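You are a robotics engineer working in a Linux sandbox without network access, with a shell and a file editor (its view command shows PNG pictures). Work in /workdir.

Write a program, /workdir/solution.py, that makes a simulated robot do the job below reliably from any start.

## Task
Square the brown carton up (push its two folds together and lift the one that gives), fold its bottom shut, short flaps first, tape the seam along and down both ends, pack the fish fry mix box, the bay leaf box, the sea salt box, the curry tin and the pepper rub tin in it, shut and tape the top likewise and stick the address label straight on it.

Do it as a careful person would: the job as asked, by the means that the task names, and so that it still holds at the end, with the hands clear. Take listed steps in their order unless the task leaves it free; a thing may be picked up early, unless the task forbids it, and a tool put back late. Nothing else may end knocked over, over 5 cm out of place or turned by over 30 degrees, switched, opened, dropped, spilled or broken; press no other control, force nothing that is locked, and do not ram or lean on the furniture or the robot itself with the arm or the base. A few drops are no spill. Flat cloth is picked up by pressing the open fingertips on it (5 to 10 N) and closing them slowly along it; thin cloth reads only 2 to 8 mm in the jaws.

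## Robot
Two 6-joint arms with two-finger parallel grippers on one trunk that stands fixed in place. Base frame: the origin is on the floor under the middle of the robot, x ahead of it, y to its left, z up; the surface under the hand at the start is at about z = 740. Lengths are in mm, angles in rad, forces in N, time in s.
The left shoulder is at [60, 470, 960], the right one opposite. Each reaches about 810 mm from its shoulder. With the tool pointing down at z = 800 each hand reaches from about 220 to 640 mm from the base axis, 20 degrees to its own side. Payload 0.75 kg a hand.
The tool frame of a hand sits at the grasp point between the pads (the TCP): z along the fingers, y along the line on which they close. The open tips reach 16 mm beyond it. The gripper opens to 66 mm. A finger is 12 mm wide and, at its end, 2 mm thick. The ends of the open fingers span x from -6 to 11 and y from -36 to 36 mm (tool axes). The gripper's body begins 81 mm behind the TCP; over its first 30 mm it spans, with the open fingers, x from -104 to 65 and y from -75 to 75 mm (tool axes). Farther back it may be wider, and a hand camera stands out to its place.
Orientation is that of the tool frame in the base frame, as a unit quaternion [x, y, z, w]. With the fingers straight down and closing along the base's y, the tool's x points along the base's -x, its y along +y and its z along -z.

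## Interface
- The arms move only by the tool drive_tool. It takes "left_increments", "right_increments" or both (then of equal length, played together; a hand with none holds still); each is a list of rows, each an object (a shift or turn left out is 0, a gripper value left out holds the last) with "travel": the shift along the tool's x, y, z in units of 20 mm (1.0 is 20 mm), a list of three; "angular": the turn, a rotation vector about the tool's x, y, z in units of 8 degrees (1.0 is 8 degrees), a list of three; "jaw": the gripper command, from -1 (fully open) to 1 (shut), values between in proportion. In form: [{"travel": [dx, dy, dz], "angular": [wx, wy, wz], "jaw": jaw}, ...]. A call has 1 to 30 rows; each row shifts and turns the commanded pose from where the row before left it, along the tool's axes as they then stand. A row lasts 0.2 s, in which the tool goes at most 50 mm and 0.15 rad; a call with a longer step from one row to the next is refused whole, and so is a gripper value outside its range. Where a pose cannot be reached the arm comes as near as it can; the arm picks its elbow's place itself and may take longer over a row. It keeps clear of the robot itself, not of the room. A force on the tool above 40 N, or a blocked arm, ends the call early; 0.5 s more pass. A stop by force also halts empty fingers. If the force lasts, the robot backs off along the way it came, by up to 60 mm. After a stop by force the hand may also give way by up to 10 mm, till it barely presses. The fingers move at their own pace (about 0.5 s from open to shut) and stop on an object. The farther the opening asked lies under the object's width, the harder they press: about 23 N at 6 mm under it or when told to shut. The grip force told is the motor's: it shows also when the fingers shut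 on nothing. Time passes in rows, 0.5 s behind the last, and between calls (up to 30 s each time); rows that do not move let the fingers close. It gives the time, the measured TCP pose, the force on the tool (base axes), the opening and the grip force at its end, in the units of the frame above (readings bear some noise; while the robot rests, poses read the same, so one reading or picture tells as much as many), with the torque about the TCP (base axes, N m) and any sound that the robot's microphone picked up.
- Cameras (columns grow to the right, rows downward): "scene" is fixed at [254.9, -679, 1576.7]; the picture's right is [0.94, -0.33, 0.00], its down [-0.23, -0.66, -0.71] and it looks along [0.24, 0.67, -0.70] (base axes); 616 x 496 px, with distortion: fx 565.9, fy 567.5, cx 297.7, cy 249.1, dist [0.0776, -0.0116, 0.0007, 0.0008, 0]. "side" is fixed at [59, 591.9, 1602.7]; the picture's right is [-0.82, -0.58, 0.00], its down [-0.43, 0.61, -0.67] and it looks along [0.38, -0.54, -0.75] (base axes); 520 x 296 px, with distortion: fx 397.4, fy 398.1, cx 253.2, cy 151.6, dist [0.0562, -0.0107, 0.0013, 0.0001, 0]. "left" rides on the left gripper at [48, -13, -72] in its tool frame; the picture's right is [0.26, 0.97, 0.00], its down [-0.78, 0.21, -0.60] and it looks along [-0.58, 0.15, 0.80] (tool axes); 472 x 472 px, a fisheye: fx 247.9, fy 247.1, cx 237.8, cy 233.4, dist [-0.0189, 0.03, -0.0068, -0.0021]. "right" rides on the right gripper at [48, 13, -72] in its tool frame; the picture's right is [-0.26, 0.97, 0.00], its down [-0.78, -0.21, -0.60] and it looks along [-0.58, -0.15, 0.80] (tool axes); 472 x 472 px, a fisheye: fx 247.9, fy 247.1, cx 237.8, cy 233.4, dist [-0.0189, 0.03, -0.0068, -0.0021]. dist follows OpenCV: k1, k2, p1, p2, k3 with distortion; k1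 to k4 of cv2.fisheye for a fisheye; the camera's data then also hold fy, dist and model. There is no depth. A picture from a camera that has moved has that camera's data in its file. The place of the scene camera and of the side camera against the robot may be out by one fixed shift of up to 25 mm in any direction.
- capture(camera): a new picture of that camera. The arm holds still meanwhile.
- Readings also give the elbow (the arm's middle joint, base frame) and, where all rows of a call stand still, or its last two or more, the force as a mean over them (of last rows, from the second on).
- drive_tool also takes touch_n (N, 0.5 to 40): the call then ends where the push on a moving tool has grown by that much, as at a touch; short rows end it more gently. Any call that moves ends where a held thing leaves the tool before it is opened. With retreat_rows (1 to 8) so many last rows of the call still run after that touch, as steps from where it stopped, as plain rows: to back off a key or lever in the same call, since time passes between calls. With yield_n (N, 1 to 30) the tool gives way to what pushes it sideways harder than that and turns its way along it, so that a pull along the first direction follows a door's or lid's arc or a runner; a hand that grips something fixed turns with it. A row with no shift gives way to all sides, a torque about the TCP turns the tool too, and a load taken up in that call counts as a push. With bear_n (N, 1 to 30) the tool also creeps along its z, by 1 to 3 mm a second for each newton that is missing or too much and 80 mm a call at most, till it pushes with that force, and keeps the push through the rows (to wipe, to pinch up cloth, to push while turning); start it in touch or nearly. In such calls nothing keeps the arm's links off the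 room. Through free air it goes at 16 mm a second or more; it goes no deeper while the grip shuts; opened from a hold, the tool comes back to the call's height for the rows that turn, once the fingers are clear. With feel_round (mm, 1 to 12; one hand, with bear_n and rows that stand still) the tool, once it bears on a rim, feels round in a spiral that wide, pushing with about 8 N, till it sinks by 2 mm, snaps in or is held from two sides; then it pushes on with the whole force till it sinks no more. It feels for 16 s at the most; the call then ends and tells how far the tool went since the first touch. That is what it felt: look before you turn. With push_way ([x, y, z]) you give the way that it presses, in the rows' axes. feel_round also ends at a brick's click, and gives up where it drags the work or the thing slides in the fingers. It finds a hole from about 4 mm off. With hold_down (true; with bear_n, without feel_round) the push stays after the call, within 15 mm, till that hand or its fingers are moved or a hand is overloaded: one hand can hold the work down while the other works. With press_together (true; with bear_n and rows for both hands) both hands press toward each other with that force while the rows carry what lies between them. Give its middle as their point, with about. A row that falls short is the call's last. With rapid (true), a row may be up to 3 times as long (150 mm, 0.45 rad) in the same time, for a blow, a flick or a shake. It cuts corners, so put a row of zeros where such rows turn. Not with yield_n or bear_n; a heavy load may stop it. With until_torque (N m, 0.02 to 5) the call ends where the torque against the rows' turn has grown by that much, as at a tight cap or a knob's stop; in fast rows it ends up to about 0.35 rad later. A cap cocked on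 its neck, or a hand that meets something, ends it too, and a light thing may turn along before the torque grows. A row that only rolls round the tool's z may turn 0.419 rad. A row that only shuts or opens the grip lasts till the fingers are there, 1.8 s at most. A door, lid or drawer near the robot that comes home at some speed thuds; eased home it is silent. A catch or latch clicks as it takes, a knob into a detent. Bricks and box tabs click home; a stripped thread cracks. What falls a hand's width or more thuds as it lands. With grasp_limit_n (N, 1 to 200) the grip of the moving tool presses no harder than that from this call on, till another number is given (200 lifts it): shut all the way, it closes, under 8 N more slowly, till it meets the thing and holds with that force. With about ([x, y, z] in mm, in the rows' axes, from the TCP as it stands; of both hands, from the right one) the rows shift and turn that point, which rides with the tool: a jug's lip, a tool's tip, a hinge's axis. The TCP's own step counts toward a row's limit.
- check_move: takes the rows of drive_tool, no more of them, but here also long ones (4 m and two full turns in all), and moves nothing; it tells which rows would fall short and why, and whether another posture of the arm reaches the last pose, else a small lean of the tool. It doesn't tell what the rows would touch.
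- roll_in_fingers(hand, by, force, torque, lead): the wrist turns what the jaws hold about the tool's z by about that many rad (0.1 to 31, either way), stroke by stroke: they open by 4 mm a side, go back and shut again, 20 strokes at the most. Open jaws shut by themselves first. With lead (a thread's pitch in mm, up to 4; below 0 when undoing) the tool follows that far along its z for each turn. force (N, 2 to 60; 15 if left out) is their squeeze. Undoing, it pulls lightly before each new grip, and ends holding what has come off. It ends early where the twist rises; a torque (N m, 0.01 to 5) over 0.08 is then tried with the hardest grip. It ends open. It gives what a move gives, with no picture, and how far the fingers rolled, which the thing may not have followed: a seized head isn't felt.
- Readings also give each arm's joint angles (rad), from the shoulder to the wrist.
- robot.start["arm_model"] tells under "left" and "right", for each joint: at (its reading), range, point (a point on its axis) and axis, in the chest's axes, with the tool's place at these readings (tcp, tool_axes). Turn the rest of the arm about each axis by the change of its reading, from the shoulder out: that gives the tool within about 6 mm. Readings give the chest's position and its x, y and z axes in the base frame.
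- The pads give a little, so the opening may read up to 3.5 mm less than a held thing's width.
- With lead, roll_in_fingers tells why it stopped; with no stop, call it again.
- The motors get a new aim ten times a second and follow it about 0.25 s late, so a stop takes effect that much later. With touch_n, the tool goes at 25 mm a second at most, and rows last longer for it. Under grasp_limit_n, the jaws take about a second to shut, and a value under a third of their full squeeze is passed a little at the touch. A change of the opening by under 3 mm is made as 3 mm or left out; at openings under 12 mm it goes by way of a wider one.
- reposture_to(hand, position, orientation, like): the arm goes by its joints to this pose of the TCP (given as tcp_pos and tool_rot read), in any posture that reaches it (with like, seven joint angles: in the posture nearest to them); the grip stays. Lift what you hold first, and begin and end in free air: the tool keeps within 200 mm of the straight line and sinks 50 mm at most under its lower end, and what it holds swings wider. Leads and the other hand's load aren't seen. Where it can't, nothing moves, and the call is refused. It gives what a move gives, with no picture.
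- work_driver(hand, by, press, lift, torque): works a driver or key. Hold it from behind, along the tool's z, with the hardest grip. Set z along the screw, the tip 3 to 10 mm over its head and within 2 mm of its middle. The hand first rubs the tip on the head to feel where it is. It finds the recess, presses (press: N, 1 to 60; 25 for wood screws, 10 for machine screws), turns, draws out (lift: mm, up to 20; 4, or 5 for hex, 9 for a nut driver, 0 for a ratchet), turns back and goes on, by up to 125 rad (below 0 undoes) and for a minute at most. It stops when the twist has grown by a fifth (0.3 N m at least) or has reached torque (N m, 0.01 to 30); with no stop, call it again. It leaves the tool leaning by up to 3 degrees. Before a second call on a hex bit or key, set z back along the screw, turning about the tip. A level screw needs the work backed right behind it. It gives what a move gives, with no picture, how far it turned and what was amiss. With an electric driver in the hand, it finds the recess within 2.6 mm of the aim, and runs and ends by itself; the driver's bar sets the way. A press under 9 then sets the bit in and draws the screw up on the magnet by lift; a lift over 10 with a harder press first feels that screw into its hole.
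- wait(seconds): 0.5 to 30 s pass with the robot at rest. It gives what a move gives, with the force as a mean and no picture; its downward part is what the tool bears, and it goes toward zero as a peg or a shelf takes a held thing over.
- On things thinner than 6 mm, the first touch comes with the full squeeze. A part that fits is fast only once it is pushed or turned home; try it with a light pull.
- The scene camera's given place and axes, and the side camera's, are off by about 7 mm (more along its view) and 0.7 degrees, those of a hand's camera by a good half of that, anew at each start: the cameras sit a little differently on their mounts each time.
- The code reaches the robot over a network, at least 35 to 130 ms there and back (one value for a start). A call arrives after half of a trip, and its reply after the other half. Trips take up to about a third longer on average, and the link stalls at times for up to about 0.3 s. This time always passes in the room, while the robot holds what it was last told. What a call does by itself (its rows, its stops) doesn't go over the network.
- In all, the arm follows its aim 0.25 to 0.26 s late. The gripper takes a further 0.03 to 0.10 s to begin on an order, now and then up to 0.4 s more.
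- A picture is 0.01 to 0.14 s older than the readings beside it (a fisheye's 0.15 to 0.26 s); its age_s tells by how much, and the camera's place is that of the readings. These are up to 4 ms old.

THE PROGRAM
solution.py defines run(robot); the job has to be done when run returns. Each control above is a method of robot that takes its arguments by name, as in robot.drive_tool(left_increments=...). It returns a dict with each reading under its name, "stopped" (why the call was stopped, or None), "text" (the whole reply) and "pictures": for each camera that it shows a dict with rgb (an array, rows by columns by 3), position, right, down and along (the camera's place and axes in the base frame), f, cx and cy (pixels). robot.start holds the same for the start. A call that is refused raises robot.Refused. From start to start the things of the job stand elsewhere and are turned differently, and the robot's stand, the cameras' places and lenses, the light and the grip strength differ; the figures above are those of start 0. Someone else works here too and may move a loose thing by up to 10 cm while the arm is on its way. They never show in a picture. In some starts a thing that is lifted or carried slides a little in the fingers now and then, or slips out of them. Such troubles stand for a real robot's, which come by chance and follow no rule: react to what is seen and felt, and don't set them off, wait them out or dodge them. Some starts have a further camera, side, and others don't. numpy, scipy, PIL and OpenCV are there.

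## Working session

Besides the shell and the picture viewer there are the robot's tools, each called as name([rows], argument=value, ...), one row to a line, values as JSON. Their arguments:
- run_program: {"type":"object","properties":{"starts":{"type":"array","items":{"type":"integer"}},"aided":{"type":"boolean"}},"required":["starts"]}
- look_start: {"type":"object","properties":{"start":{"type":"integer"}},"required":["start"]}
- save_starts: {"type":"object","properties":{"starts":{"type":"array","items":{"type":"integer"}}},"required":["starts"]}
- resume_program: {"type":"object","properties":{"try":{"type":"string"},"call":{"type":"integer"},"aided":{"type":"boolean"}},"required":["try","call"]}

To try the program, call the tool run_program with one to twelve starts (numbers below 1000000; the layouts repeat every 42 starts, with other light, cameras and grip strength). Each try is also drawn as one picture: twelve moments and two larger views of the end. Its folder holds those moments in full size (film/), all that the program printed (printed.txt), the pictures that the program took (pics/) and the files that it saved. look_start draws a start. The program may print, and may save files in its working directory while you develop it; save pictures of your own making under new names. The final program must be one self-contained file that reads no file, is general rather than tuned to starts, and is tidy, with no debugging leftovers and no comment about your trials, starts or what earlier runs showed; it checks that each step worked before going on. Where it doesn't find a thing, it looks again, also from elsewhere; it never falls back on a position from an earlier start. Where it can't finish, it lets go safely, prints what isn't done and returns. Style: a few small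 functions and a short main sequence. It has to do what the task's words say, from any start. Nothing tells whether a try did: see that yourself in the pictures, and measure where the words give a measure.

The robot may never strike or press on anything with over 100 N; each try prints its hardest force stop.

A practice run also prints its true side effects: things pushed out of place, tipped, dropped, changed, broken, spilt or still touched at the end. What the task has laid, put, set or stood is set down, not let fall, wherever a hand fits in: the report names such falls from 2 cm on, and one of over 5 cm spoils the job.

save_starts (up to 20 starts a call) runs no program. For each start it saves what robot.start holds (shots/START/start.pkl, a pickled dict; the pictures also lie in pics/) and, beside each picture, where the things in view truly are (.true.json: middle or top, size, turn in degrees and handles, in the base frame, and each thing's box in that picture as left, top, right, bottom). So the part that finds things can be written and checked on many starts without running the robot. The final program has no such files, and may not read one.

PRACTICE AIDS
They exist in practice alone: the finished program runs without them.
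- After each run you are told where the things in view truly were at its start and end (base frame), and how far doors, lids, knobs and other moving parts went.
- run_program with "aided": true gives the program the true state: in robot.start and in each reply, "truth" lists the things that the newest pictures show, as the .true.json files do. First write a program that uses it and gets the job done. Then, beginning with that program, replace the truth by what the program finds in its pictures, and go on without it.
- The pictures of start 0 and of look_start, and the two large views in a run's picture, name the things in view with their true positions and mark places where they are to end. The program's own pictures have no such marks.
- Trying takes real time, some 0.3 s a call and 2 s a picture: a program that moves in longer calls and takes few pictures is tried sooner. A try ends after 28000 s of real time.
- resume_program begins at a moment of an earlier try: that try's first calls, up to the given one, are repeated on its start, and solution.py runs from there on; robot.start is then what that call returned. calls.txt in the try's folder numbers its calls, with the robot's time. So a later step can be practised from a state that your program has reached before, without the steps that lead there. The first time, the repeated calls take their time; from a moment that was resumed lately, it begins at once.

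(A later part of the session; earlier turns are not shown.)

run_program(starts=[378,379,380,382,384,387,388,391,394,400,405,409])

```text
start 378: the program ran to its end; ended at 299 s after 191 calls; force stops 0; side effects: parcel gun was pushed out of place; parcel left bottom is still touched; parcel back bottom is still touched; picture: runs/121_start378/film.png
truly, at the start (base frame, mm): brown carton middle [369.0, -12.0, 742.0], turned -65.0 degrees; fish fry mix box middle [595.0, 417.0, 772.0], turned -20.0 degrees; brown carton inside top [329.0, -30.0, 828.0], turned -65.0 degrees; bay leaf box middle [510.0, 344.0, 767.0], turned -20.0 degrees; sea salt box middle [568.0, 217.0, 769.0], turned -20.0 degrees; curry tin middle [607.0, 304.0, 772.0], turned -23.0 degrees; pepper rub tin middle [471.0, 257.0, 772.0], turned -23.0 degrees; address label middle [654.0, -402.0, 815.0], turned -87.0 degrees; seasoning board middle [558.0, 330.0, 746.0], turned -23.0 degrees; brown carton left bottom flap middle [273.0, -17.0, 749.0], turned to 0.0 degrees (shut 90.0, open 0.0); brown carton left top flap middle [437.0, 57.0, 749.0], turned to 0.0 degrees (shut 90.0, open 0.0); brown carton front bottom flap middle [284.0, -51.0, 742.0], turned to 0.0 degrees (shut 90.0, open 0.0); brown carton left wall middle [355.0, 20.0, 749.0], turned to 2.0 degrees (shut 90.0, open 0.0); brown carton front top flap middle [455.0, 27.0, 742.0], turned to 0.0 degrees (shut 90.0, open 0.0); brown carton back bottom flap middle [354.0, -205.0, 752.0], turned to 0.0 degrees (shut 90.0, open 0.0); brown carton back wall middle [440.0, -167.0, 752.0], turned to 178.0 degrees (shut 90.0, open 0.0)
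truly, at the end (base frame, mm): brown carton middle [289.0, 133.0, 1005.0], turned -85.0 degrees; fish fry mix box middle [595.0, 417.0, 772.0], turned -20.0 degrees; brown carton inside top [297.0, 62.0, 1072.0], turned -85.0 degrees; bay leaf box middle [510.0, 344.0, 767.0], turned -20.0 degrees; sea salt box middle [568.0, 217.0, 769.0], turned -20.0 degrees; curry tin middle [607.0, 304.0, 772.0], turned -23.0 degrees; pepper rub tin middle [471.0, 257.0, 772.0], turned -23.0 degrees; address label middle [654.0, -402.0, 815.0], turned -87.0 degrees; brown carton left bottom flap middle [289.0, 115.0, 1132.0], turned to 87.4 degrees (shut 90.0, open 0.0); brown carton back bottom flap middle [294.0, 10.0, 1125.0], turned to 34.7 degrees (shut 90.0, open 0.0); brown carton left wall middle [328.0, 165.0, 1148.0], turned to 91.1 degrees (shut 90.0, open 0.0); brown carton back wall middle [380.0, 31.0, 1112.0], turned to 88.9 degrees (shut 90.0, open 0.0); brown carton front bottom flap middle [216.0, 89.0, 1041.0], turned to 13.2 degrees (shut 90.0, open 0.0); brown carton right bottom flap middle [295.0, 8.0, 1017.0], turned to 84.2 degrees (shut 90.0, open 0.0); brown carton left top flap middle [404.0, 203.0, 1119.0], turned to -0.8 degrees (shut 90.0, open 0.0); brown carton back top flap middle [460.0, 70.0, 1082.0], turned to 0.6 degrees (shut 90.0, open 0.0)
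truly, parts that move: brown carton left bottom flap turns from 90 (shut) to 0 (open) degrees: 0 at the start, 0 to 89.3 on the way, 87.4 at the end; brown carton left top flap turns from 90 (shut) to 0 (open) degrees: 0 at the start, -1 to 0 on the way, -0.8 at the end; brown carton front bottom flap turns from 90 (shut) to 0 (open) degrees: 0 at the start, 0 to 57.8 on the way, 13.2 at the end; brown carton left wall turns from 90 (shut) to 0 (open) degrees: 2 at the start, 2 to 135 on the way, 91.1 at the end; brown carton front top flap turns from 90 (shut) to 0 (open) degrees: 0 at the start, 0 to 0 on the way, 0 at the end; brown carton back bottom flap turns from 90 (shut) to 0 (open) degrees: 0 at the start, -0.1 to 42.3 on the way, 34.7 at the end; brown carton back wall turns from 90 (shut) to 0 (open) degrees: 178 at the start, 45 to 178 on the way, 88.9 at the end; brown carton right bottom flap turns from 90 (shut) to 0 (open) degrees: -0 at the start, -0 to 89.1 on the way, 84.2 at the end
Trouble in folding the long bottom flaps: stopped in row 8 (left hand): the arm was blocked (hand on something outside); the commanded pose is now the measured one
Trouble in folding the long bottom flaps: the box is not found
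Trouble in folding the long bottom flaps: the box is not found
Trouble in folding the long bottom flaps: the box is not found
Trouble in folding the long bottom flaps: the box is not found
Not done: folding the long bottom flaps, taping the bottom, turning the carton over, packing item 1, packing item 2, packing item 3, packing item 4, packing item 5, folding the short top flaps, folding the long top flaps, taping the top, sticking the label on, putting the tape gun back, checking the label

start 379: the program ran to its end; ended at 1067 s after 710 calls; force stops 0; side effects: none; picture: runs/121_start379/film.png
truly, at the start (base frame, mm): brown carton middle [468.0, 17.0, 742.0], turned -91.0 degrees; fish fry mix box middle [564.0, 276.0, 772.0], turned -136.0 degrees; brown carton inside top [423.0, 18.0, 828.0], turned -91.0 degrees; bay leaf box middle [537.0, 384.0, 767.0], turned -136.0 degrees; sea salt box middle [396.0, 388.0, 769.0], turned -136.0 degrees; curry tin middle [457.0, 315.0, 772.0], turned -139.0 degrees; pepper rub tin middle [476.0, 457.0, 772.0], turned -139.0 degrees; address label middle [678.0, -419.0, 815.0], turned -72.0 degrees; brown carton front bottom flap middle [374.0, 18.0, 742.0], turned to 0.0 degrees (shut 90.0, open 0.0); brown carton left bottom flap middle [378.0, 53.0, 749.0], turned to 0.0 degrees (shut 90.0, open 0.0); brown carton back bottom flap middle [372.0, -152.0, 752.0], turned to 0.0 degrees (shut 90.0, open 0.0); brown carton left wall middle [468.0, 52.0, 749.0], turned to 2.0 degrees (shut 90.0, open 0.0); brown carton back wall middle [466.0, -153.0, 752.0], turned to 178.0 degrees (shut 90.0, open 0.0); brown carton right bottom flap middle [376.0, -187.0, 745.0], turned to -0.0 degrees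 (shut 90.0, open 0.0); brown carton right wall middle [466.0, -188.0, 745.0], turned to 2.0 degrees (shut 90.0, open 0.0); brown carton left top flap middle [558.0, 51.0, 749.0], turned to 0.0 degrees (shut 90.0, open 0.0)
truly, at the end (base frame, mm): brown carton middle [451.0, -35.0, 792.0], turned -40.0 degrees; fish fry mix box middle [415.0, -161.0, 767.0], turned 139.0 degrees; brown carton inside top [394.0, -101.0, 748.0], turned -40.0 degrees; sea salt box middle [328.0, -89.0, 765.0], turned 141.0 degrees; curry tin middle [480.0, -120.0, 767.0], turned 132.0 degrees; pepper rub tin middle [434.0, -69.0, 763.0], turned -68.0 degrees; address label middle [361.0, -129.0, 845.0], turned 50.0 degrees; brown carton left top flap middle [335.0, -51.0, 839.0], turned to 89.9 degrees (shut 90.0, open 0.0); brown carton left wall middle [302.0, -23.0, 792.0], turned to 89.7 degrees (shut 90.0, open 0.0); brown carton back top flap middle [367.0, -135.0, 843.0], turned to 90.0 degrees (shut 90.0, open 0.0); brown carton front top flap middle [423.0, -68.0, 843.0], turned to 90.2 degrees (shut 90.0, open 0.0); brown carton back wall middle [339.0, -168.0, 792.0], turned to 90.3 degrees (shut 90.0, open 0.0); brown carton right top flap middle [454.0, -153.0, 839.0], turned to 89.9 degrees (shut 90.0, open 0.0); brown carton left bottom flap middle [335.0, -51.0, 745.0], turned to 89.7 degrees (shut 90.0, open 0.0); brown carton back bottom flap middle [367.0, -135.0, 742.0], turned to 90.0 degrees (shut 90.0, open 0.0); brown carton front bottom flap middle [423.0, -68.0, 742.0], turned to 90.0 degrees (shut 90.0, open 0.0)
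truly, parts that move: brown carton front bottom flap turns from 90 (shut) to 0 (open) degrees: 0 at the start, 0 to 90.3 on the way, 90 at the end; brown carton left bottom flap turns from 90 (shut) to 0 (open) degrees: 0 at the start, 0 to 90 on the way, 89.7 at the end; brown carton back bottom flap turns from 90 (shut) to 0 (open) degrees: 0 at the start, -0.2 to 90.3 on the way, 90 at the end; brown carton left wall turns from 90 (shut) to 0 (open) degrees: 2 at the start, 2 to 135 on the way, 89.7 at the end; brown carton back wall turns from 90 (shut) to 0 (open) degrees: 178 at the start, 45 to 178 on the way, 90.3 at the end; brown carton right bottom flap turns from 90 (shut) to 0 (open) degrees: -0 at the start, -0 to 90 on the way, 89.7 at the end; brown carton right wall turns from 90 (shut) to 0 (open) degrees: 2 at the start, 2 to 135 on the way, 89.7 at the end; brown carton left top flap turns from 90 (shut) to 0 (open) degrees: 0 at the start, -0.9 to 90 on the way, 89.9 at the end
Trouble in packing item 2: stopped in row 6 (left hand): the held thing left the tool; the commanded pose is now the measured one
The carton is packed, taped and labelled.

start 380: the program ran to its end; ended at 1022 s after 689 calls; force stops 0; side effects: none; picture: runs/121_start380/film.png
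truly, at the start (base frame, mm): brown carton middle [353.0, -15.0, 742.0], turned -93.0 degrees; fish fry mix box middle [380.0, 366.0, 772.0], turned 103.0 degrees; brown carton inside top [308.0, -12.0, 828.0], turned -93.0 degrees; bay leaf box middle [487.0, 334.0, 767.0], turned 103.0 degrees; sea salt box middle [563.0, 451.0, 769.0], turned 103.0 degrees; curry tin middle [469.0, 437.0, 772.0], turned 100.0 degrees; pepper rub tin middle [581.0, 348.0, 772.0], turned 100.0 degrees; address label middle [698.0, -396.0, 815.0], turned -73.0 degrees; brown carton left bottom flap middle [265.0, 26.0, 749.0], turned to 0.0 degrees (shut 90.0, open 0.0); brown carton front bottom flap middle [259.0, -9.0, 742.0], turned to 0.0 degrees (shut 90.0, open 0.0); brown carton left wall middle [355.0, 20.0, 749.0], turned to 2.0 degrees (shut 90.0, open 0.0); brown carton back bottom flap middle [249.0, -179.0, 752.0], turned to 0.0 degrees (shut 90.0, open 0.0); brown carton left top flap middle [445.0, 15.0, 749.0], turned to 0.0 degrees (shut 90.0, open 0.0); brown carton back wall middle [343.0, -184.0, 752.0], turned to 178.0 degrees (shut 90.0, open 0.0); brown carton front top flap middle [447.0, -20.0, 742.0], turned to 0.0 degrees (shut 90.0, open 0.0); seasoning board middle [473.0, 382.0, 746.0], turned 100.0 degrees
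truly, at the end (base frame, mm): brown carton middle [445.0, -43.0, 792.0], turned -41.0 degrees; fish fry mix box middle [410.0, -166.0, 767.0], turned -39.0 degrees; brown carton inside top [387.0, -108.0, 748.0], turned -41.0 degrees; bay leaf box middle [369.0, -32.0, 762.0], turned 136.0 degrees; sea salt box middle [326.0, -96.0, 765.0], turned -40.0 degrees; curry tin middle [427.0, -81.0, 765.0], turned -179.0 degrees; pepper rub tin middle [473.0, -129.0, 767.0], turned 14.0 degrees; address label middle [353.0, -144.0, 845.0], turned 50.0 degrees; brown carton left top flap middle [329.0, -57.0, 839.0], turned to 89.9 degrees (shut 90.0, open 0.0); brown carton left wall middle [296.0, -29.0, 792.0], turned to 89.2 degrees (shut 90.0, open 0.0); brown carton back top flap middle [360.0, -142.0, 843.0], turned to 90.0 degrees (shut 90.0, open 0.0); brown carton front top flap middle [416.0, -75.0, 843.0], turned to 90.2 degrees (shut 90.0, open 0.0); brown carton back wall middle [332.0, -175.0, 792.0], turned to 90.8 degrees (shut 90.0, open 0.0); brown carton right top flap middle [447.0, -161.0, 839.0], turned to 89.9 degrees (shut 90.0, open 0.0); brown carton left bottom flap middle [329.0, -57.0, 745.0], turned to 89.7 degrees (shut 90.0, open 0.0); brown carton back bottom flap middle [360.0, -142.0, 742.0], turned to 90.0 degrees (shut 90.0, open 0.0)
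truly, parts that move: brown carton left bottom flap turns from 90 (shut) to 0 (open) degrees: 0 at the start, 0 to 90 on the way, 89.7 at the end; brown carton front bottom flap turns from 90 (shut) to 0 (open) degrees: 0 at the start, 0 to 90.3 on the way, 90 at the end; brown carton left wall turns from 90 (shut) to 0 (open) degrees: 2 at the start, 2 to 134.9 on the way, 89.2 at the end; brown carton back bottom flap turns from 90 (shut) to 0 (open) degrees: 0 at the start, 0 to 90.3 on the way, 90 at the end; brown carton left top flap turns from 90 (shut) to 0 (open) degrees: 0 at the start, -1 to 90 on the way, 89.9 at the end; brown carton back wall turns from 90 (shut) to 0 (open) degrees: 178 at the start, 45.1 to 178 on the way, 90.8 at the end; brown carton front top flap turns from 90 (shut) to 0 (open) degrees: 0 at the start, -4.9 to 90.3 on the way, 90.2 at the end; brown carton back top flap turns from 90 (shut) to 0 (open) degrees: 0 at the start, -1 to 90.3 on the way, 90 at the end
The carton is packed, taped and labelled.

start 382: the program ran to its end; ended at 1017 s after 684 calls; force stops 0; side effects: none; picture: runs/121_start382/film.png
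truly, at the start (base frame, mm): brown carton middle [445.0, 55.0, 742.0], turned -90.0 degrees; fish fry mix box middle [417.0, 334.0, 772.0], turned -177.0 degrees; brown carton inside top [400.0, 55.0, 828.0], turned -90.0 degrees; bay leaf box middle [467.0, 434.0, 767.0], turned -177.0 degrees; sea salt box middle [364.0, 529.0, 769.0], turned -177.0 degrees; curry tin middle [362.0, 434.0, 772.0], turned 180.0 degrees; pepper rub tin middle [469.0, 529.0, 772.0], turned 180.0 degrees; address label middle [689.0, -330.0, 815.0], turned -90.0 degrees; brown carton front bottom flap middle [351.0, 55.0, 742.0], turned to 0.0 degrees (shut 90.0, open 0.0); brown carton left bottom flap middle [355.0, 90.0, 749.0], turned to 0.0 degrees (shut 90.0, open 0.0); brown carton back bottom flap middle [351.0, -115.0, 752.0], turned to 0.0 degrees (shut 90.0, open 0.0); brown carton left wall middle [445.0, 90.0, 749.0], turned to 2.0 degrees (shut 90.0, open 0.0); brown carton back wall middle [445.0, -115.0, 752.0], turned to 178.0 degrees (shut 90.0, open 0.0); brown carton front top flap middle [539.0, 55.0, 742.0], turned to 0.0 degrees (shut 90.0, open 0.0); brown carton left top flap middle [535.0, 90.0, 749.0], turned to 0.0 degrees (shut 90.0, open 0.0); brown carton back top flap middle [539.0, -115.0, 752.0], turned to 0.0 degrees (shut 90.0, open 0.0)
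truly, at the end (base frame, mm): brown carton middle [453.0, -35.0, 792.0], turned -40.0 degrees; fish fry mix box middle [414.0, -155.0, 767.0], turned -39.0 degrees; brown carton inside top [397.0, -102.0, 748.0], turned -40.0 degrees; bay leaf box middle [371.0, -23.0, 762.0], turned 140.0 degrees; sea salt box middle [329.0, -84.0, 765.0], turned 142.0 degrees; curry tin middle [434.0, -72.0, 763.0], turned -103.0 degrees; pepper rub tin middle [483.0, -116.0, 767.0], turned 36.0 degrees; address label middle [370.0, -131.0, 845.0], turned 52.0 degrees; brown carton left top flap middle [337.0, -52.0, 839.0], turned to 89.9 degrees (shut 90.0, open 0.0); brown carton left wall middle [304.0, -24.0, 792.0], turned to 89.5 degrees (shut 90.0, open 0.0); brown carton front top flap middle [425.0, -68.0, 843.0], turned to 90.2 degrees (shut 90.0, open 0.0); brown carton back top flap middle [370.0, -136.0, 843.0], turned to 90.0 degrees (shut 90.0, open 0.0); brown carton back wall middle [343.0, -170.0, 792.0], turned to 90.5 degrees (shut 90.0, open 0.0); brown carton right top flap middle [458.0, -153.0, 839.0], turned to 89.9 degrees (shut 90.0, open 0.0); brown carton left bottom flap middle [337.0, -52.0, 745.0], turned to 89.7 degrees (shut 90.0, open 0.0); red tape gun middle [455.0, -352.0, 769.0], turned 0.0 degrees
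truly, parts that move: brown carton front bottom flap turns from 90 (shut) to 0 (open) degrees: 0 at the start, 0 to 90.3 on the way, 90 at the end; brown carton left bottom flap turns from 90 (shut) to 0 (open) degrees: 0 at the start, 0 to 90 on the way, 89.7 at the end; brown carton back bottom flap turns from 90 (shut) to 0 (open) degrees: 0 at the start, 0 to 90.3 on the way, 90 at the end; brown carton left wall turns from 90 (shut) to 0 (open) degrees: 2 at the start, 2 to 135 on the way, 89.5 at the end; brown carton back wall turns from 90 (shut) to 0 (open) degrees: 178 at the start, 45 to 178 on the way, 90.5 at the end; brown carton front top flap turns from 90 (shut) to 0 (open) degrees: 0 at the start, -4.1 to 90.3 on the way, 90.2 at the end; brown carton left top flap turns from 90 (shut) to 0 (open) degrees: 0 at the start, -1.1 to 90 on the way, 89.9 at the end; brown carton back top flap turns from 90 (shut) to 0 (open) degrees: 0 at the start, -0.9 to 90.3 on the way, 90 at the end
The carton is packed, taped and labelled.

start 384: the program ran to its end; ended at 1019 s after 693 calls; force stops 0; side effects: none; picture: runs/121_start384/film.png
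truly, at the start (base frame, mm): brown carton middle [421.0, -63.0, 742.0], turned -72.0 degrees; fish fry mix box middle [400.0, 232.0, 772.0], turned 137.0 degrees; brown carton inside top [379.0, -76.0, 828.0], turned -72.0 degrees; bay leaf box middle [507.0, 266.0, 767.0], turned 137.0 degrees; sea salt box middle [503.0, 406.0, 769.0], turned 137.0 degrees; curry tin middle [433.0, 341.0, 772.0], turned 134.0 degrees; pepper rub tin middle [576.0, 331.0, 772.0], turned 134.0 degrees; address label middle [733.0, -450.0, 815.0], turned -98.0 degrees; brown carton left bottom flap middle [325.0, -56.0, 749.0], turned to 0.0 degrees (shut 90.0, open 0.0); brown carton front bottom flap middle [332.0, -91.0, 742.0], turned to 0.0 degrees (shut 90.0, open 0.0); brown carton left wall middle [411.0, -29.0, 749.0], turned to 2.0 degrees (shut 90.0, open 0.0); seasoning board middle [468.0, 298.0, 746.0], turned 134.0 degrees; brown carton back bottom flap middle [383.0, -253.0, 752.0], turned to 0.0 degrees (shut 90.0, open 0.0); brown carton left top flap middle [497.0, -2.0, 749.0], turned to 0.0 degrees (shut 90.0, open 0.0); brown carton front top flap middle [511.0, -34.0, 742.0], turned to 0.0 degrees (shut 90.0, open 0.0); brown carton back wall middle [473.0, -225.0, 752.0], turned to 178.0 degrees (shut 90.0, open 0.0)
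truly, at the end (base frame, mm): brown carton middle [458.0, -34.0, 792.0], turned -40.0 degrees; fish fry mix box middle [416.0, -152.0, 767.0], turned 138.0 degrees; brown carton inside top [402.0, -100.0, 748.0], turned -40.0 degrees; bay leaf box middle [380.0, -21.0, 762.0], turned 137.0 degrees; sea salt box middle [333.0, -82.0, 765.0], turned 141.0 degrees; curry tin middle [441.0, -69.0, 763.0], turned 3.0 degrees; pepper rub tin middle [484.0, -113.0, 767.0], turned 43.0 degrees; address label middle [370.0, -130.0, 845.0], turned 51.0 degrees; brown carton left top flap middle [342.0, -49.0, 839.0], turned to 89.9 degrees (shut 90.0, open 0.0); brown carton left wall middle [309.0, -21.0, 792.0], turned to 89.5 degrees (shut 90.0, open 0.0); brown carton front top flap middle [430.0, -67.0, 843.0], turned to 90.2 degrees (shut 90.0, open 0.0); brown carton back top flap middle [374.0, -134.0, 843.0], turned to 90.1 degrees (shut 90.0, open 0.0); brown carton back wall middle [346.0, -167.0, 792.0], turned to 90.5 degrees (shut 90.0, open 0.0); brown carton right top flap middle [462.0, -151.0, 839.0], turned to 89.9 degrees (shut 90.0, open 0.0); brown carton left bottom flap middle [342.0, -49.0, 745.0], turned to 89.7 degrees (shut 90.0, open 0.0); red tape gun middle [446.0, -414.0, 769.0], turned 3.0 degrees
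truly, parts that move: brown carton left bottom flap turns from 90 (shut) to 0 (open) degrees: 0 at the start, 0 to 90 on the way, 89.7 at the end; brown carton front bottom flap turns from 90 (shut) to 0 (open) degrees: 0 at the start, 0 to 90.3 on the way, 90 at the end; brown carton left wall turns from 90 (shut) to 0 (open) degrees: 2 at the start, 2 to 135 on the way, 89.5 at the end; brown carton back bottom flap turns from 90 (shut) to 0 (open) degrees: 0 at the start, 0 to 90.3 on the way, 90 at the end; brown carton left top flap turns from 90 (shut) to 0 (open) degrees: 0 at the start, -0.7 to 90 on the way, 89.9 at the end; brown carton front top flap turns from 90 (shut) to 0 (open) degrees: 0 at the start, -3.9 to 90.3 on the way, 90.2 at the end; brown carton back wall turns from 90 (shut) to 0 (open) degrees: 178 at the start, 45 to 178 on the way, 90.5 at the end; brown carton right bottom flap turns from 90 (shut) to 0 (open) degrees: -0 at the start, -0 to 90 on the way, 89.7 at the end
The carton is packed, taped and labelled.

start 387: the program ran to its end; ended at 996 s after 680 calls; force stops 0; side effects: none; picture: runs/121_start387/film.png
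truly, at the start (base frame, mm): brown carton middle [426.0, 13.0, 742.0], turned -98.0 degrees; fish fry mix box middle [359.0, 376.0, 772.0], turned 78.0 degrees; brown carton inside top [382.0, 19.0, 828.0], turned -98.0 degrees; bay leaf box middle [443.0, 303.0, 767.0], turned 78.0 degrees; sea salt box middle [561.0, 379.0, 769.0], turned 78.0 degrees; curry tin middle [469.0, 404.0, 772.0], turned 75.0 degrees; pepper rub tin middle [534.0, 277.0, 772.0], turned 75.0 degrees; address label middle [702.0, -318.0, 815.0], turned -95.0 degrees; seasoning board middle [451.0, 352.0, 746.0], turned 75.0 degrees; brown carton front bottom flap middle [333.0, 26.0, 742.0], turned to 0.0 degrees (shut 90.0, open 0.0); brown carton left bottom flap middle [342.0, 60.0, 749.0], turned to 0.0 degrees (shut 90.0, open 0.0); brown carton back bottom flap middle [309.0, -142.0, 752.0], turned to 0.0 degrees (shut 90.0, open 0.0); brown carton left wall middle [431.0, 48.0, 749.0], turned to 2.0 degrees (shut 90.0, open 0.0); brown carton right bottom flap middle [308.0, -178.0, 745.0], turned to -0.0 degrees (shut 90.0, open 0.0); brown carton back wall middle [402.0, -155.0, 752.0], turned to 178.0 degrees (shut 90.0, open 0.0); brown carton right wall middle [397.0, -190.0, 745.0], turned to 2.0 degrees (shut 90.0, open 0.0)
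truly, at the end (base frame, mm): brown carton middle [454.0, -38.0, 792.0], turned -41.0 degrees; fish fry mix box middle [415.0, -163.0, 767.0], turned -42.0 degrees; brown carton inside top [398.0, -104.0, 748.0], turned -41.0 degrees; bay leaf box middle [382.0, -30.0, 762.0], turned 138.0 degrees; sea salt box middle [330.0, -91.0, 765.0], turned 142.0 degrees; curry tin middle [439.0, -76.0, 765.0], turned 167.0 degrees; pepper rub tin middle [481.0, -119.0, 767.0], turned 4.0 degrees; address label middle [366.0, -134.0, 845.0], turned 50.0 degrees; brown carton left top flap middle [338.0, -53.0, 839.0], turned to 89.9 degrees (shut 90.0, open 0.0); brown carton left wall middle [305.0, -25.0, 792.0], turned to 89.7 degrees (shut 90.0, open 0.0); brown carton front top flap middle [426.0, -70.0, 843.0], turned to 90.2 degrees (shut 90.0, open 0.0); brown carton back top flap middle [370.0, -137.0, 843.0], turned to 90.0 degrees (shut 90.0, open 0.0); brown carton back wall middle [341.0, -170.0, 792.0], turned to 90.3 degrees (shut 90.0, open 0.0); brown carton right top flap middle [457.0, -155.0, 839.0], turned to 89.9 degrees (shut 90.0, open 0.0); brown carton left bottom flap middle [338.0, -53.0, 745.0], turned to 89.7 degrees (shut 90.0, open 0.0); red tape gun middle [445.0, -386.0, 769.0], turned 3.0 degrees
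truly, parts that move: brown carton front bottom flap turns from 90 (shut) to 0 (open) degrees: 0 at the start, 0 to 90.3 on the way, 90 at the end; brown carton left bottom flap turns from 90 (shut) to 0 (open) degrees: 0 at the start, 0 to 90 on the way, 89.7 at the end; brown carton back bottom flap turns from 90 (shut) to 0 (open) degrees: 0 at the start, 0 to 90.3 on the way, 90 at the end; brown carton left wall turns from 90 (shut) to 0 (open) degrees: 2 at the start, 2 to 135 on the way, 89.7 at the end; brown carton right bottom flap turns from 90 (shut) to 0 (open) degrees: -0 at the start, -0 to 90 on the way, 89.7 at the end; brown carton back wall turns from 90 (shut) to 0 (open) degrees: 178 at the start, 45 to 178 on the way, 90.3 at the end; brown carton right wall turns from 90 (shut) to 0 (open) degrees: 2 at the start, 2 to 135 on the way, 89.7 at the end; brown carton right top flap turns from 90 (shut) to 0 (open) degrees: -0 at the start, -0 to 90 on the way, 89.9 at the end
The carton is packed, taped and labelled.

start 388: the program ran to its end; ended at 1043 s after 712 calls; force stops 0; side effects: none; picture: runs/121_start388/film.png
truly, at the start (base frame, mm): brown carton middle [495.0, 55.0, 742.0], turned -90.0 degrees; fish fry mix box middle [601.0, 400.0, 772.0], turned -75.0 degrees; brown carton inside top [450.0, 55.0, 828.0], turned -90.0 degrees; bay leaf box middle [493.0, 429.0, 767.0], turned -75.0 degrees; sea salt box middle [421.0, 309.0, 769.0], turned -75.0 degrees; curry tin middle [514.0, 326.0, 772.0], turned -78.0 degrees; pepper rub tin middle [399.0, 412.0, 772.0], turned -78.0 degrees; address label middle [739.0, -330.0, 815.0], turned -90.0 degrees; brown carton front bottom flap middle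 [401.0, 55.0, 742.0], turned to 0.0 degrees (shut 90.0, open 0.0); brown carton left bottom flap middle [405.0, 90.0, 749.0], turned to 0.0 degrees (shut 90.0, open 0.0); brown carton back bottom flap middle [401.0, -115.0, 752.0], turned to 0.0 degrees (shut 90.0, open 0.0); brown carton left wall middle [495.0, 90.0, 749.0], turned to 2.0 degrees (shut 90.0, open 0.0); brown carton back wall middle [495.0, -115.0, 752.0], turned to 178.0 degrees (shut 90.0, open 0.0); seasoning board middle [508.0, 381.0, 746.0], turned -78.0 degrees; brown carton front top flap middle [589.0, 55.0, 742.0], turned to 0.0 degrees (shut 90.0, open 0.0); brown carton left top flap middle [585.0, 90.0, 749.0], turned to 0.0 degrees (shut 90.0, open 0.0)
truly, at the end (base frame, mm): brown carton middle [451.0, -37.0, 792.0], turned -40.0 degrees; fish fry mix box middle [413.0, -159.0, 767.0], turned -42.0 degrees; brown carton inside top [396.0, -103.0, 748.0], turned -40.0 degrees; bay leaf box middle [375.0, -29.0, 762.0], turned 138.0 degrees; sea salt box middle [330.0, -90.0, 765.0], turned -38.0 degrees; curry tin middle [482.0, -120.0, 767.0], turned -53.0 degrees; pepper rub tin middle [428.0, -71.0, 763.0], turned 126.0 degrees; address label middle [362.0, -130.0, 845.0], turned 51.0 degrees; brown carton left top flap middle [336.0, -53.0, 839.0], turned to 89.9 degrees (shut 90.0, open 0.0); brown carton left wall middle [303.0, -25.0, 792.0], turned to 89.5 degrees (shut 90.0, open 0.0); brown carton back top flap middle [369.0, -137.0, 843.0], turned to 90.0 degrees (shut 90.0, open 0.0); brown carton front top flap middle [424.0, -70.0, 843.0], turned to 90.2 degrees (shut 90.0, open 0.0); brown carton back wall middle [341.0, -170.0, 792.0], turned to 90.5 degrees (shut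 90.0, open 0.0); brown carton right top flap middle [456.0, -154.0, 839.0], turned to 89.9 degrees (shut 90.0, open 0.0); brown carton left bottom flap middle [336.0, -53.0, 745.0], turned to 89.7 degrees (shut 90.0, open 0.0); brown carton back bottom flap middle [369.0, -137.0, 742.0], turned to 90.0 degrees (shut 90.0, open 0.0)
truly, parts that move: brown carton front bottom flap turns from 90 (shut) to 0 (open) degrees: 0 at the start, 0 to 90.3 on the way, 90 at the end; brown carton left bottom flap turns from 90 (shut) to 0 (open) degrees: 0 at the start, 0 to 90 on the way, 89.7 at the end; brown carton back bottom flap turns from 90 (shut) to 0 (open) degrees: 0 at the start, -0.3 to 90.3 on the way, 90 at the end; brown carton left wall turns from 90 (shut) to 0 (open) degrees: 2 at the start, 2 to 135 on the way, 89.5 at the end; brown carton back wall turns from 90 (shut) to 0 (open) degrees: 178 at the start, 45 to 178 on the way, 90.5 at the end; brown carton front top flap turns from 90 (shut) to 0 (open) degrees: 0 at the start, -7.3 to 90.3 on the way, 90.2 at the end; brown carton left top flap turns from 90 (shut) to 0 (open) degrees: 0 at the start, -1 to 90 on the way, 89.9 at the end; brown carton right bottom flap turns from 90 (shut) to 0 (open) degrees: -0 at the start, -0 to 90 on the way, 89.7 at the end
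The carton is packed, taped and labelled.

start 391: the program ran to its end; ended at 1008 s after 688 calls; force stops 0; side effects: none; picture: runs/121_start391/film.png
truly, at the start (base frame, mm): brown carton middle [395.0, -95.0, 742.0], turned -90.0 degrees; fish fry mix box middle [457.0, 200.0, 772.0], turned 161.0 degrees; brown carton inside top [350.0, -95.0, 828.0], turned -90.0 degrees; bay leaf box middle [540.0, 274.0, 767.0], turned 161.0 degrees; sea salt box middle [480.0, 400.0, 769.0], turned 161.0 degrees; curry tin middle [443.0, 313.0, 772.0], turned 158.0 degrees; pepper rub tin middle [577.0, 362.0, 772.0], turned 158.0 degrees; address label middle [639.0, -480.0, 815.0], turned -90.0 degrees; brown carton left bottom flap middle [305.0, -60.0, 749.0], turned to 0.0 degrees (shut 90.0, open 0.0); brown carton front bottom flap middle [301.0, -95.0, 742.0], turned to 0.0 degrees (shut 90.0, open 0.0); brown carton left wall middle [395.0, -60.0, 749.0], turned to 2.0 degrees (shut 90.0, open 0.0); brown carton left top flap middle [485.0, -60.0, 749.0], turned to 0.0 degrees (shut 90.0, open 0.0); brown carton back bottom flap middle [301.0, -265.0, 752.0], turned to 0.0 degrees (shut 90.0, open 0.0); brown carton front top flap middle [489.0, -95.0, 742.0], turned to 0.0 degrees (shut 90.0, open 0.0); brown carton back wall middle [395.0, -265.0, 752.0], turned to 178.0 degrees (shut 90.0, open 0.0); brown carton right bottom flap middle [305.0, -300.0, 745.0], turned to -0.0 degrees (shut 90.0, open 0.0)
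truly, at the end (base frame, mm): brown carton middle [445.0, -35.0, 792.0], turned -40.0 degrees; fish fry mix box middle [410.0, -158.0, 767.0], turned 142.0 degrees; brown carton inside top [389.0, -101.0, 748.0], turned -40.0 degrees; bay leaf box middle [374.0, -26.0, 762.0], turned 139.0 degrees; sea salt box middle [326.0, -91.0, 765.0], turned 142.0 degrees; curry tin middle [428.0, -73.0, 765.0], turned 17.0 degrees; pepper rub tin middle [475.0, -117.0, 767.0], turned 75.0 degrees; address label middle [355.0, -131.0, 845.0], turned 51.0 degrees; brown carton left top flap middle [330.0, -51.0, 839.0], turned to 89.9 degrees (shut 90.0, open 0.0); brown carton left wall middle [297.0, -23.0, 792.0], turned to 89.5 degrees (shut 90.0, open 0.0); brown carton back top flap middle [362.0, -135.0, 843.0], turned to 90.1 degrees (shut 90.0, open 0.0); brown carton front top flap middle [417.0, -68.0, 843.0], turned to 90.2 degrees (shut 90.0, open 0.0); brown carton back wall middle [334.0, -168.0, 792.0], turned to 90.5 degrees (shut 90.0, open 0.0); brown carton right top flap middle [450.0, -153.0, 839.0], turned to 89.9 degrees (shut 90.0, open 0.0); brown carton left bottom flap middle [330.0, -51.0, 745.0], turned to 89.7 degrees (shut 90.0, open 0.0); brown carton back bottom flap middle [362.0, -135.0, 742.0], turned to 90.0 degrees (shut 90.0, open 0.0)
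truly, parts that move: brown carton left bottom flap turns from 90 (shut) to 0 (open) degrees: 0 at the start, 0 to 90 on the way, 89.7 at the end; brown carton front bottom flap turns from 90 (shut) to 0 (open) degrees: 0 at the start, -0.7 to 90.3 on the way, 90 at the end; brown carton left wall turns from 90 (shut) to 0 (open) degrees: 2 at the start, 2 to 135 on the way, 89.5 at the end; brown carton left top flap turns from 90 (shut) to 0 (open) degrees: 0 at the start, -1 to 90 on the way, 89.9 at the end; brown carton back bottom flap turns from 90 (shut) to 0 (open) degrees: 0 at the start, -0.3 to 90.3 on the way, 90 at the end; brown carton front top flap turns from 90 (shut) to 0 (open) degrees: 0 at the start, -3.8 to 90.3 on the way, 90.2 at the end; brown carton back wall turns from 90 (shut) to 0 (open) degrees: 178 at the start, 45 to 178 on the way, 90.5 at the end; brown carton right bottom flap turns from 90 (shut) to 0 (open) degrees: -0 at the start, -0 to 90 on the way, 89.7 at the end
The carton is packed, taped and labelled.

start 394: the program ran to its end; ended at 1032 s after 701 calls; force stops 0; side effects: none; picture: runs/121_start394/film.png
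truly, at the start (base frame, mm): brown carton middle [451.0, -35.0, 742.0], turned -87.0 degrees; fish fry mix box middle [545.0, 299.0, 772.0], turned -83.0 degrees; brown carton inside top [406.0, -37.0, 828.0], turned -87.0 degrees; bay leaf box middle [442.0, 342.0, 767.0], turned -83.0 degrees; sea salt box middle [355.0, 232.0, 769.0], turned -83.0 degrees; curry tin middle [450.0, 237.0, 772.0], turned -86.0 degrees; pepper rub tin middle [347.0, 337.0, 772.0], turned -86.0 degrees; address label middle [653.0, -401.0, 815.0], turned -97.0 degrees; brown carton front bottom flap middle [357.0, -39.0, 742.0], turned to 0.0 degrees (shut 90.0, open 0.0); brown carton left bottom flap middle [359.0, -4.0, 749.0], turned to 0.0 degrees (shut 90.0, open 0.0); brown carton back bottom flap middle [365.0, -209.0, 752.0], turned to 0.0 degrees (shut 90.0, open 0.0); brown carton left wall middle [449.0, 0.0, 749.0], turned to 2.0 degrees (shut 90.0, open 0.0); seasoning board middle [451.0, 292.0, 746.0], turned -86.0 degrees; brown carton back wall middle [459.0, -204.0, 752.0], turned to 178.0 degrees (shut 90.0, open 0.0); brown carton left top flap middle [539.0, 5.0, 749.0], turned to 0.0 degrees (shut 90.0, open 0.0); brown carton front top flap middle [544.0, -30.0, 742.0], turned to 0.0 degrees (shut 90.0, open 0.0)
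truly, at the end (base frame, mm): brown carton middle [446.0, -37.0, 792.0], turned -39.0 degrees; fish fry mix box middle [414.0, -163.0, 767.0], turned -39.0 degrees; brown carton inside top [392.0, -105.0, 748.0], turned -39.0 degrees; bay leaf box middle [374.0, -34.0, 762.0], turned 139.0 degrees; sea salt box middle [324.0, -93.0, 765.0], turned 143.0 degrees; curry tin middle [480.0, -119.0, 767.0], turned -30.0 degrees; pepper rub tin middle [426.0, -75.0, 763.0], turned 23.0 degrees; address label middle [363.0, -133.0, 845.0], turned 51.0 degrees; brown carton left top flap middle [331.0, -55.0, 839.0], turned to 89.9 degrees (shut 90.0, open 0.0); brown carton left wall middle [297.0, -28.0, 792.0], turned to 89.6 degrees (shut 90.0, open 0.0); brown carton front top flap middle [419.0, -71.0, 843.0], turned to 90.2 degrees (shut 90.0, open 0.0); brown carton back top flap middle [365.0, -139.0, 843.0], turned to 90.1 degrees (shut 90.0, open 0.0); brown carton back wall middle [338.0, -173.0, 792.0], turned to 90.4 degrees (shut 90.0, open 0.0); brown carton right top flap middle [453.0, -155.0, 839.0], turned to 89.9 degrees (shut 90.0, open 0.0); brown carton left bottom flap middle [331.0, -55.0, 745.0], turned to 89.7 degrees (shut 90.0, open 0.0); red tape gun middle [424.0, -419.0, 769.0], turned 17.0 degrees
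truly, parts that move: brown carton front bottom flap turns from 90 (shut) to 0 (open) degrees: 0 at the start, 0 to 90.3 on the way, 90 at the end; brown carton left bottom flap turns from 90 (shut) to 0 (open) degrees: 0 at the start, 0 to 90 on the way, 89.7 at the end; brown carton back bottom flap turns from 90 (shut) to 0 (open) degrees: 0 at the start, 0 to 90.3 on the way, 90 at the end; brown carton left wall turns from 90 (shut) to 0 (open) degrees: 2 at the start, 2 to 135 on the way, 89.6 at the end; brown carton back wall turns from 90 (shut) to 0 (open) degrees: 178 at the start, 45 to 178 on the way, 90.4 at the end; brown carton left top flap turns from 90 (shut) to 0 (open) degrees: 0 at the start, -1.1 to 90 on the way, 89.9 at the end; brown carton front top flap turns from 90 (shut) to 0 (open) degrees: 0 at the start, -2.9 to 90.3 on the way, 90.2 at the end; brown carton back top flap turns from 90 (shut) to 0 (open) degrees: 0 at the start, -0.7 to 90.3 on the way, 90.1 at the end
Trouble in packing item 2: stopped in row 6 (left hand): the held thing left the tool; the commanded pose is now the measured one
The carton is packed, taped and labelled.

start 400: the program ran to its end; ended at 1063 s after 682 calls; force stops 0; side effects: none; picture: runs/121_start400/film.png
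truly, at the start (base frame, mm): brown carton middle [358.0, 44.0, 742.0], turned -96.0 degrees; fish fry mix box middle [396.0, 282.0, 772.0], turned -174.0 degrees; brown carton inside top [314.0, 49.0, 828.0], turned -96.0 degrees; bay leaf box middle [440.0, 384.0, 767.0], turned -174.0 degrees; sea salt box middle [331.0, 473.0, 769.0], turned -174.0 degrees; curry tin middle [335.0, 378.0, 772.0], turned -177.0 degrees; pepper rub tin middle [436.0, 479.0, 772.0], turned -177.0 degrees; address label middle [656.0, -381.0, 815.0], turned -93.0 degrees; brown carton left wall middle [362.0, 79.0, 749.0], turned to 2.0 degrees (shut 90.0, open 0.0); brown carton back wall middle [340.0, -125.0, 752.0], turned to 178.0 degrees (shut 90.0, open 0.0); brown carton front bottom flap middle [265.0, 54.0, 742.0], turned to 0.0 degrees (shut 90.0, open 0.0); brown carton front top flap middle [451.0, 34.0, 742.0], turned to 0.0 degrees (shut 90.0, open 0.0); brown carton left bottom flap middle [272.0, 89.0, 749.0], turned to 0.0 degrees (shut 90.0, open 0.0); brown carton left top flap middle [451.0, 70.0, 749.0], turned to 0.0 degrees (shut 90.0, open 0.0); brown carton back bottom flap middle [247.0, -115.0, 752.0], turned to 0.0 degrees (shut 90.0, open 0.0); brown carton back top flap middle [433.0, -135.0, 752.0], turned to 0.0 degrees (shut 90.0, open 0.0)
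truly, at the end (base frame, mm): brown carton middle [451.0, -31.0, 792.0], turned -40.0 degrees; brown carton inside top [395.0, -97.0, 748.0], turned -40.0 degrees; bay leaf box middle [379.0, -25.0, 762.0], turned 137.0 degrees; sea salt box middle [332.0, -85.0, 765.0], turned 142.0 degrees; curry tin middle [437.0, -69.0, 765.0], turned 38.0 degrees; pepper rub tin middle [485.0, -110.0, 767.0], turned -112.0 degrees; address label middle [366.0, -131.0, 845.0], turned 51.0 degrees; brown carton left top flap middle [336.0, -46.0, 839.0], turned to 89.9 degrees (shut 90.0, open 0.0); brown carton left wall middle [302.0, -19.0, 792.0], turned to 89.5 degrees (shut 90.0, open 0.0); brown carton front top flap middle [423.0, -64.0, 843.0], turned to 90.2 degrees (shut 90.0, open 0.0); brown carton back top flap middle [368.0, -131.0, 843.0], turned to 90.0 degrees (shut 90.0, open 0.0); brown carton back wall middle [340.0, -164.0, 792.0], turned to 90.5 degrees (shut 90.0, open 0.0); brown carton right top flap middle [455.0, -149.0, 839.0], turned to 89.9 degrees (shut 90.0, open 0.0); brown carton left bottom flap middle [336.0, -46.0, 745.0], turned to 89.7 degrees (shut 90.0, open 0.0); brown carton right wall middle [488.0, -176.0, 792.0], turned to 89.5 degrees (shut 90.0, open 0.0); brown carton front bottom flap middle [423.0, -64.0, 742.0], turned to 90.0 degrees (shut 90.0, open 0.0)
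truly, parts that move: brown carton left wall turns from 90 (shut) to 0 (open) degrees: 2 at the start, 2 to 135 on the way, 89.5 at the end; brown carton back wall turns from 90 (shut) to 0 (open) degrees: 178 at the start, 45 to 178 on the way, 90.5 at the end; brown carton front bottom flap turns from 90 (shut) to 0 (open) degrees: 0 at the start, 0 to 90.3 on the way, 90 at the end; brown carton front top flap turns from 90 (shut) to 0 (open) degrees: 0 at the start, -3.8 to 90.3 on the way, 90.2 at the end; brown carton left bottom flap turns from 90 (shut) to 0 (open) degrees: 0 at the start, 0 to 90.1 on the way, 89.7 at the end; brown carton left top flap turns from 90 (shut) to 0 (open) degrees: 0 at the start, -1.2 to 90 on the way, 89.9 at the end; brown carton back bottom flap turns from 90 (shut) to 0 (open) degrees: 0 at the start, 0 to 90.3 on the way, 90 at the end; brown carton back top flap turns from 90 (shut) to 0 (open) degrees: 0 at the start, -0.8 to 90.3 on the way, 90 at the end
The carton is packed, taped and labelled.

start 405: the program ran to its end; ended at 1006 s after 684 calls; force stops 0; side effects: none; picture: runs/121_start405/film.png
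truly, at the start (base frame, mm): brown carton middle [395.0, -45.0, 742.0], turned -90.0 degrees; fish fry mix box middle [375.0, 275.0, 772.0], turned 136.0 degrees; brown carton inside top [350.0, -45.0, 828.0], turned -90.0 degrees; bay leaf box middle [482.0, 306.0, 767.0], turned 136.0 degrees; sea salt box middle [483.0, 446.0, 769.0], turned 136.0 degrees; curry tin middle [411.0, 383.0, 772.0], turned 133.0 degrees; pepper rub tin middle [554.0, 368.0, 772.0], turned 133.0 degrees; address label middle [639.0, -430.0, 815.0], turned -90.0 degrees; brown carton left bottom flap middle [305.0, -10.0, 749.0], turned to 0.0 degrees (shut 90.0, open 0.0); brown carton front bottom flap middle [301.0, -45.0, 742.0], turned to 0.0 degrees (shut 90.0, open 0.0); seasoning board middle [445.0, 339.0, 746.0], turned 133.0 degrees; brown carton back bottom flap middle [301.0, -215.0, 752.0], turned to 0.0 degrees (shut 90.0, open 0.0); brown carton left wall middle [395.0, -10.0, 749.0], turned to 2.0 degrees (shut 90.0, open 0.0); brown carton back wall middle [395.0, -215.0, 752.0], turned to 178.0 degrees (shut 90.0, open 0.0); brown carton right bottom flap middle [305.0, -250.0, 745.0], turned to -0.0 degrees (shut 90.0, open 0.0); brown carton left top flap middle [485.0, -10.0, 749.0], turned to 0.0 degrees (shut 90.0, open 0.0)
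truly, at the end (base frame, mm): brown carton middle [450.0, -38.0, 792.0], turned -40.0 degrees; fish fry mix box middle [418.0, -164.0, 767.0], turned 142.0 degrees; brown carton inside top [394.0, -105.0, 748.0], turned -40.0 degrees; bay leaf box middle [375.0, -30.0, 762.0], turned 140.0 degrees; sea salt box middle [329.0, -94.0, 765.0], turned 141.0 degrees; curry tin middle [435.0, -77.0, 765.0], turned -130.0 degrees; pepper rub tin middle [483.0, -122.0, 767.0], turned 38.0 degrees; address label middle [359.0, -131.0, 845.0], turned 52.0 degrees; brown carton left top flap middle [334.0, -55.0, 839.0], turned to 89.9 degrees (shut 90.0, open 0.0); brown carton left wall middle [301.0, -28.0, 792.0], turned to 89.7 degrees (shut 90.0, open 0.0); brown carton back top flap middle [367.0, -140.0, 843.0], turned to 90.0 degrees (shut 90.0, open 0.0); brown carton front top flap middle [422.0, -72.0, 843.0], turned to 90.2 degrees (shut 90.0, open 0.0); brown carton back wall middle [340.0, -173.0, 792.0], turned to 90.3 degrees (shut 90.0, open 0.0); brown carton right top flap middle [455.0, -156.0, 839.0], turned to 89.9 degrees (shut 90.0, open 0.0); brown carton left bottom flap middle [334.0, -55.0, 745.0], turned to 89.7 degrees (shut 90.0, open 0.0); red tape gun middle [408.0, -440.0, 769.0], turned -1.0 degrees
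truly, parts that move: brown carton left bottom flap turns from 90 (shut) to 0 (open) degrees: 0 at the start, 0 to 90 on the way, 89.7 at the end; brown carton front bottom flap turns from 90 (shut) to 0 (open) degrees: 0 at the start, 0 to 90.3 on the way, 90 at the end; brown carton back bottom flap turns from 90 (shut) to 0 (open) degrees: 0 at the start, 0 to 90.3 on the way, 90 at the end; brown carton left wall turns from 90 (shut) to 0 (open) degrees: 2 at the start, 2 to 135 on the way, 89.7 at the end; brown carton back wall turns from 90 (shut) to 0 (open) degrees: 178 at the start, 45 to 178 on the way, 90.3 at the end; brown carton right bottom flap turns from 90 (shut) to 0 (open) degrees: -0 at the start, -0 to 90 on the way, 89.7 at the end; brown carton left top flap turns from 90 (shut) to 0 (open) degrees: 0 at the start, -0.6 to 90 on the way, 89.9 at the end; brown carton back top flap turns from 90 (shut) to 0 (open) degrees: 0 at the start, -0.3 to 90.3 on the way, 90 at the end
The carton is packed, taped and labelled.

start 409: the program ran to its end; ended at 1085 s after 703 calls; force stops 0; side effects: none; picture: runs/121_start409/film.png
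truly, at the start (base frame, mm): brown carton middle [373.0, -2.0, 742.0], turned -64.0 degrees; fish fry mix box middle [375.0, 264.0, 772.0], turned 139.0 degrees; brown carton inside top [333.0, -22.0, 828.0], turned -64.0 degrees; bay leaf box middle [480.0, 303.0, 767.0], turned 139.0 degrees; sea salt box middle [471.0, 442.0, 769.0], turned 139.0 degrees; curry tin middle [404.0, 375.0, 772.0], turned 136.0 degrees; pepper rub tin middle [547.0, 370.0, 772.0], turned 136.0 degrees; address label middle [651.0, -394.0, 815.0], turned -87.0 degrees; brown carton left wall middle [358.0, 30.0, 749.0], turned to 2.0 degrees (shut 90.0, open 0.0); brown carton left bottom flap middle [277.0, -10.0, 749.0], turned to 0.0 degrees (shut 90.0, open 0.0); brown carton front bottom flap middle [289.0, -43.0, 742.0], turned to 0.0 degrees (shut 90.0, open 0.0); brown carton left top flap middle [439.0, 69.0, 749.0], turned to 0.0 degrees (shut 90.0, open 0.0); brown carton front top flap middle [458.0, 39.0, 742.0], turned to 0.0 degrees (shut 90.0, open 0.0); brown carton back wall middle [448.0, -155.0, 752.0], turned to 178.0 degrees (shut 90.0, open 0.0); brown carton back bottom flap middle [364.0, -196.0, 752.0], turned to 0.0 degrees (shut 90.0, open 0.0); brown carton back top flap middle [532.0, -113.0, 752.0], turned to 0.0 degrees (shut 90.0, open 0.0)
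truly, at the end (base frame, mm): brown carton middle [448.0, -35.0, 792.0], turned -41.0 degrees; fish fry mix box middle [408.0, -150.0, 767.0], turned 140.0 degrees; bay leaf box middle [366.0, -18.0, 762.0], turned 138.0 degrees; sea salt box middle [324.0, -83.0, 765.0], turned 143.0 degrees; curry tin middle [429.0, -68.0, 763.0], turned -129.0 degrees; pepper rub tin middle [475.0, -113.0, 767.0], turned 43.0 degrees; address label middle [351.0, -128.0, 845.0], turned 51.0 degrees; brown carton left top flap middle [332.0, -50.0, 839.0], turned to 89.9 degrees (shut 90.0, open 0.0); brown carton left wall middle [299.0, -22.0, 792.0], turned to 89.6 degrees (shut 90.0, open 0.0); brown carton back top flap middle [364.0, -134.0, 843.0], turned to 90.0 degrees (shut 90.0, open 0.0); brown carton front top flap middle [420.0, -67.0, 843.0], turned to 90.2 degrees (shut 90.0, open 0.0); brown carton back wall middle [335.0, -167.0, 792.0], turned to 90.4 degrees (shut 90.0, open 0.0); brown carton right top flap middle [451.0, -152.0, 839.0], turned to 89.9 degrees (shut 90.0, open 0.0); brown carton left bottom flap middle [332.0, -50.0, 745.0], turned to 89.7 degrees (shut 90.0, open 0.0); red tape gun middle [406.0, -366.0, 769.0], turned -1.0 degrees; brown carton back bottom flap middle [364.0, -134.0, 742.0], turned to 90.0 degrees (shut 90.0, open 0.0)
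truly, parts that move: brown carton left wall turns from 90 (shut) to 0 (open) degrees: 2 at the start, 2 to 135 on the way, 89.6 at the end; brown carton left bottom flap turns from 90 (shut) to 0 (open) degrees: 0 at the start, 0 to 90 on the way, 89.7 at the end; brown carton front bottom flap turns from 90 (shut) to 0 (open) degrees: 0 at the start, 0 to 90.3 on the way, 90 at the end; brown carton left top flap turns from 90 (shut) to 0 (open) degrees: 0 at the start, -1 to 90 on the way, 89.9 at the end; brown carton front top flap turns from 90 (shut) to 0 (open) degrees: 0 at the start, -3.1 to 90.3 on the way, 90.2 at the end; brown carton back wall turns from 90 (shut) to 0 (open) degrees: 178 at the start, 45 to 178 on the way, 90.4 at the end; brown carton back bottom flap turns from 90 (shut) to 0 (open) degrees: 0 at the start, -0.3 to 90.3 on the way, 90 at the end; brown carton back top flap turns from 90 (shut) to 0 (open) degrees: 0 at the start, -1 to 90.3 on the way, 90 at the end
The carton is packed, taped and labelled.
```

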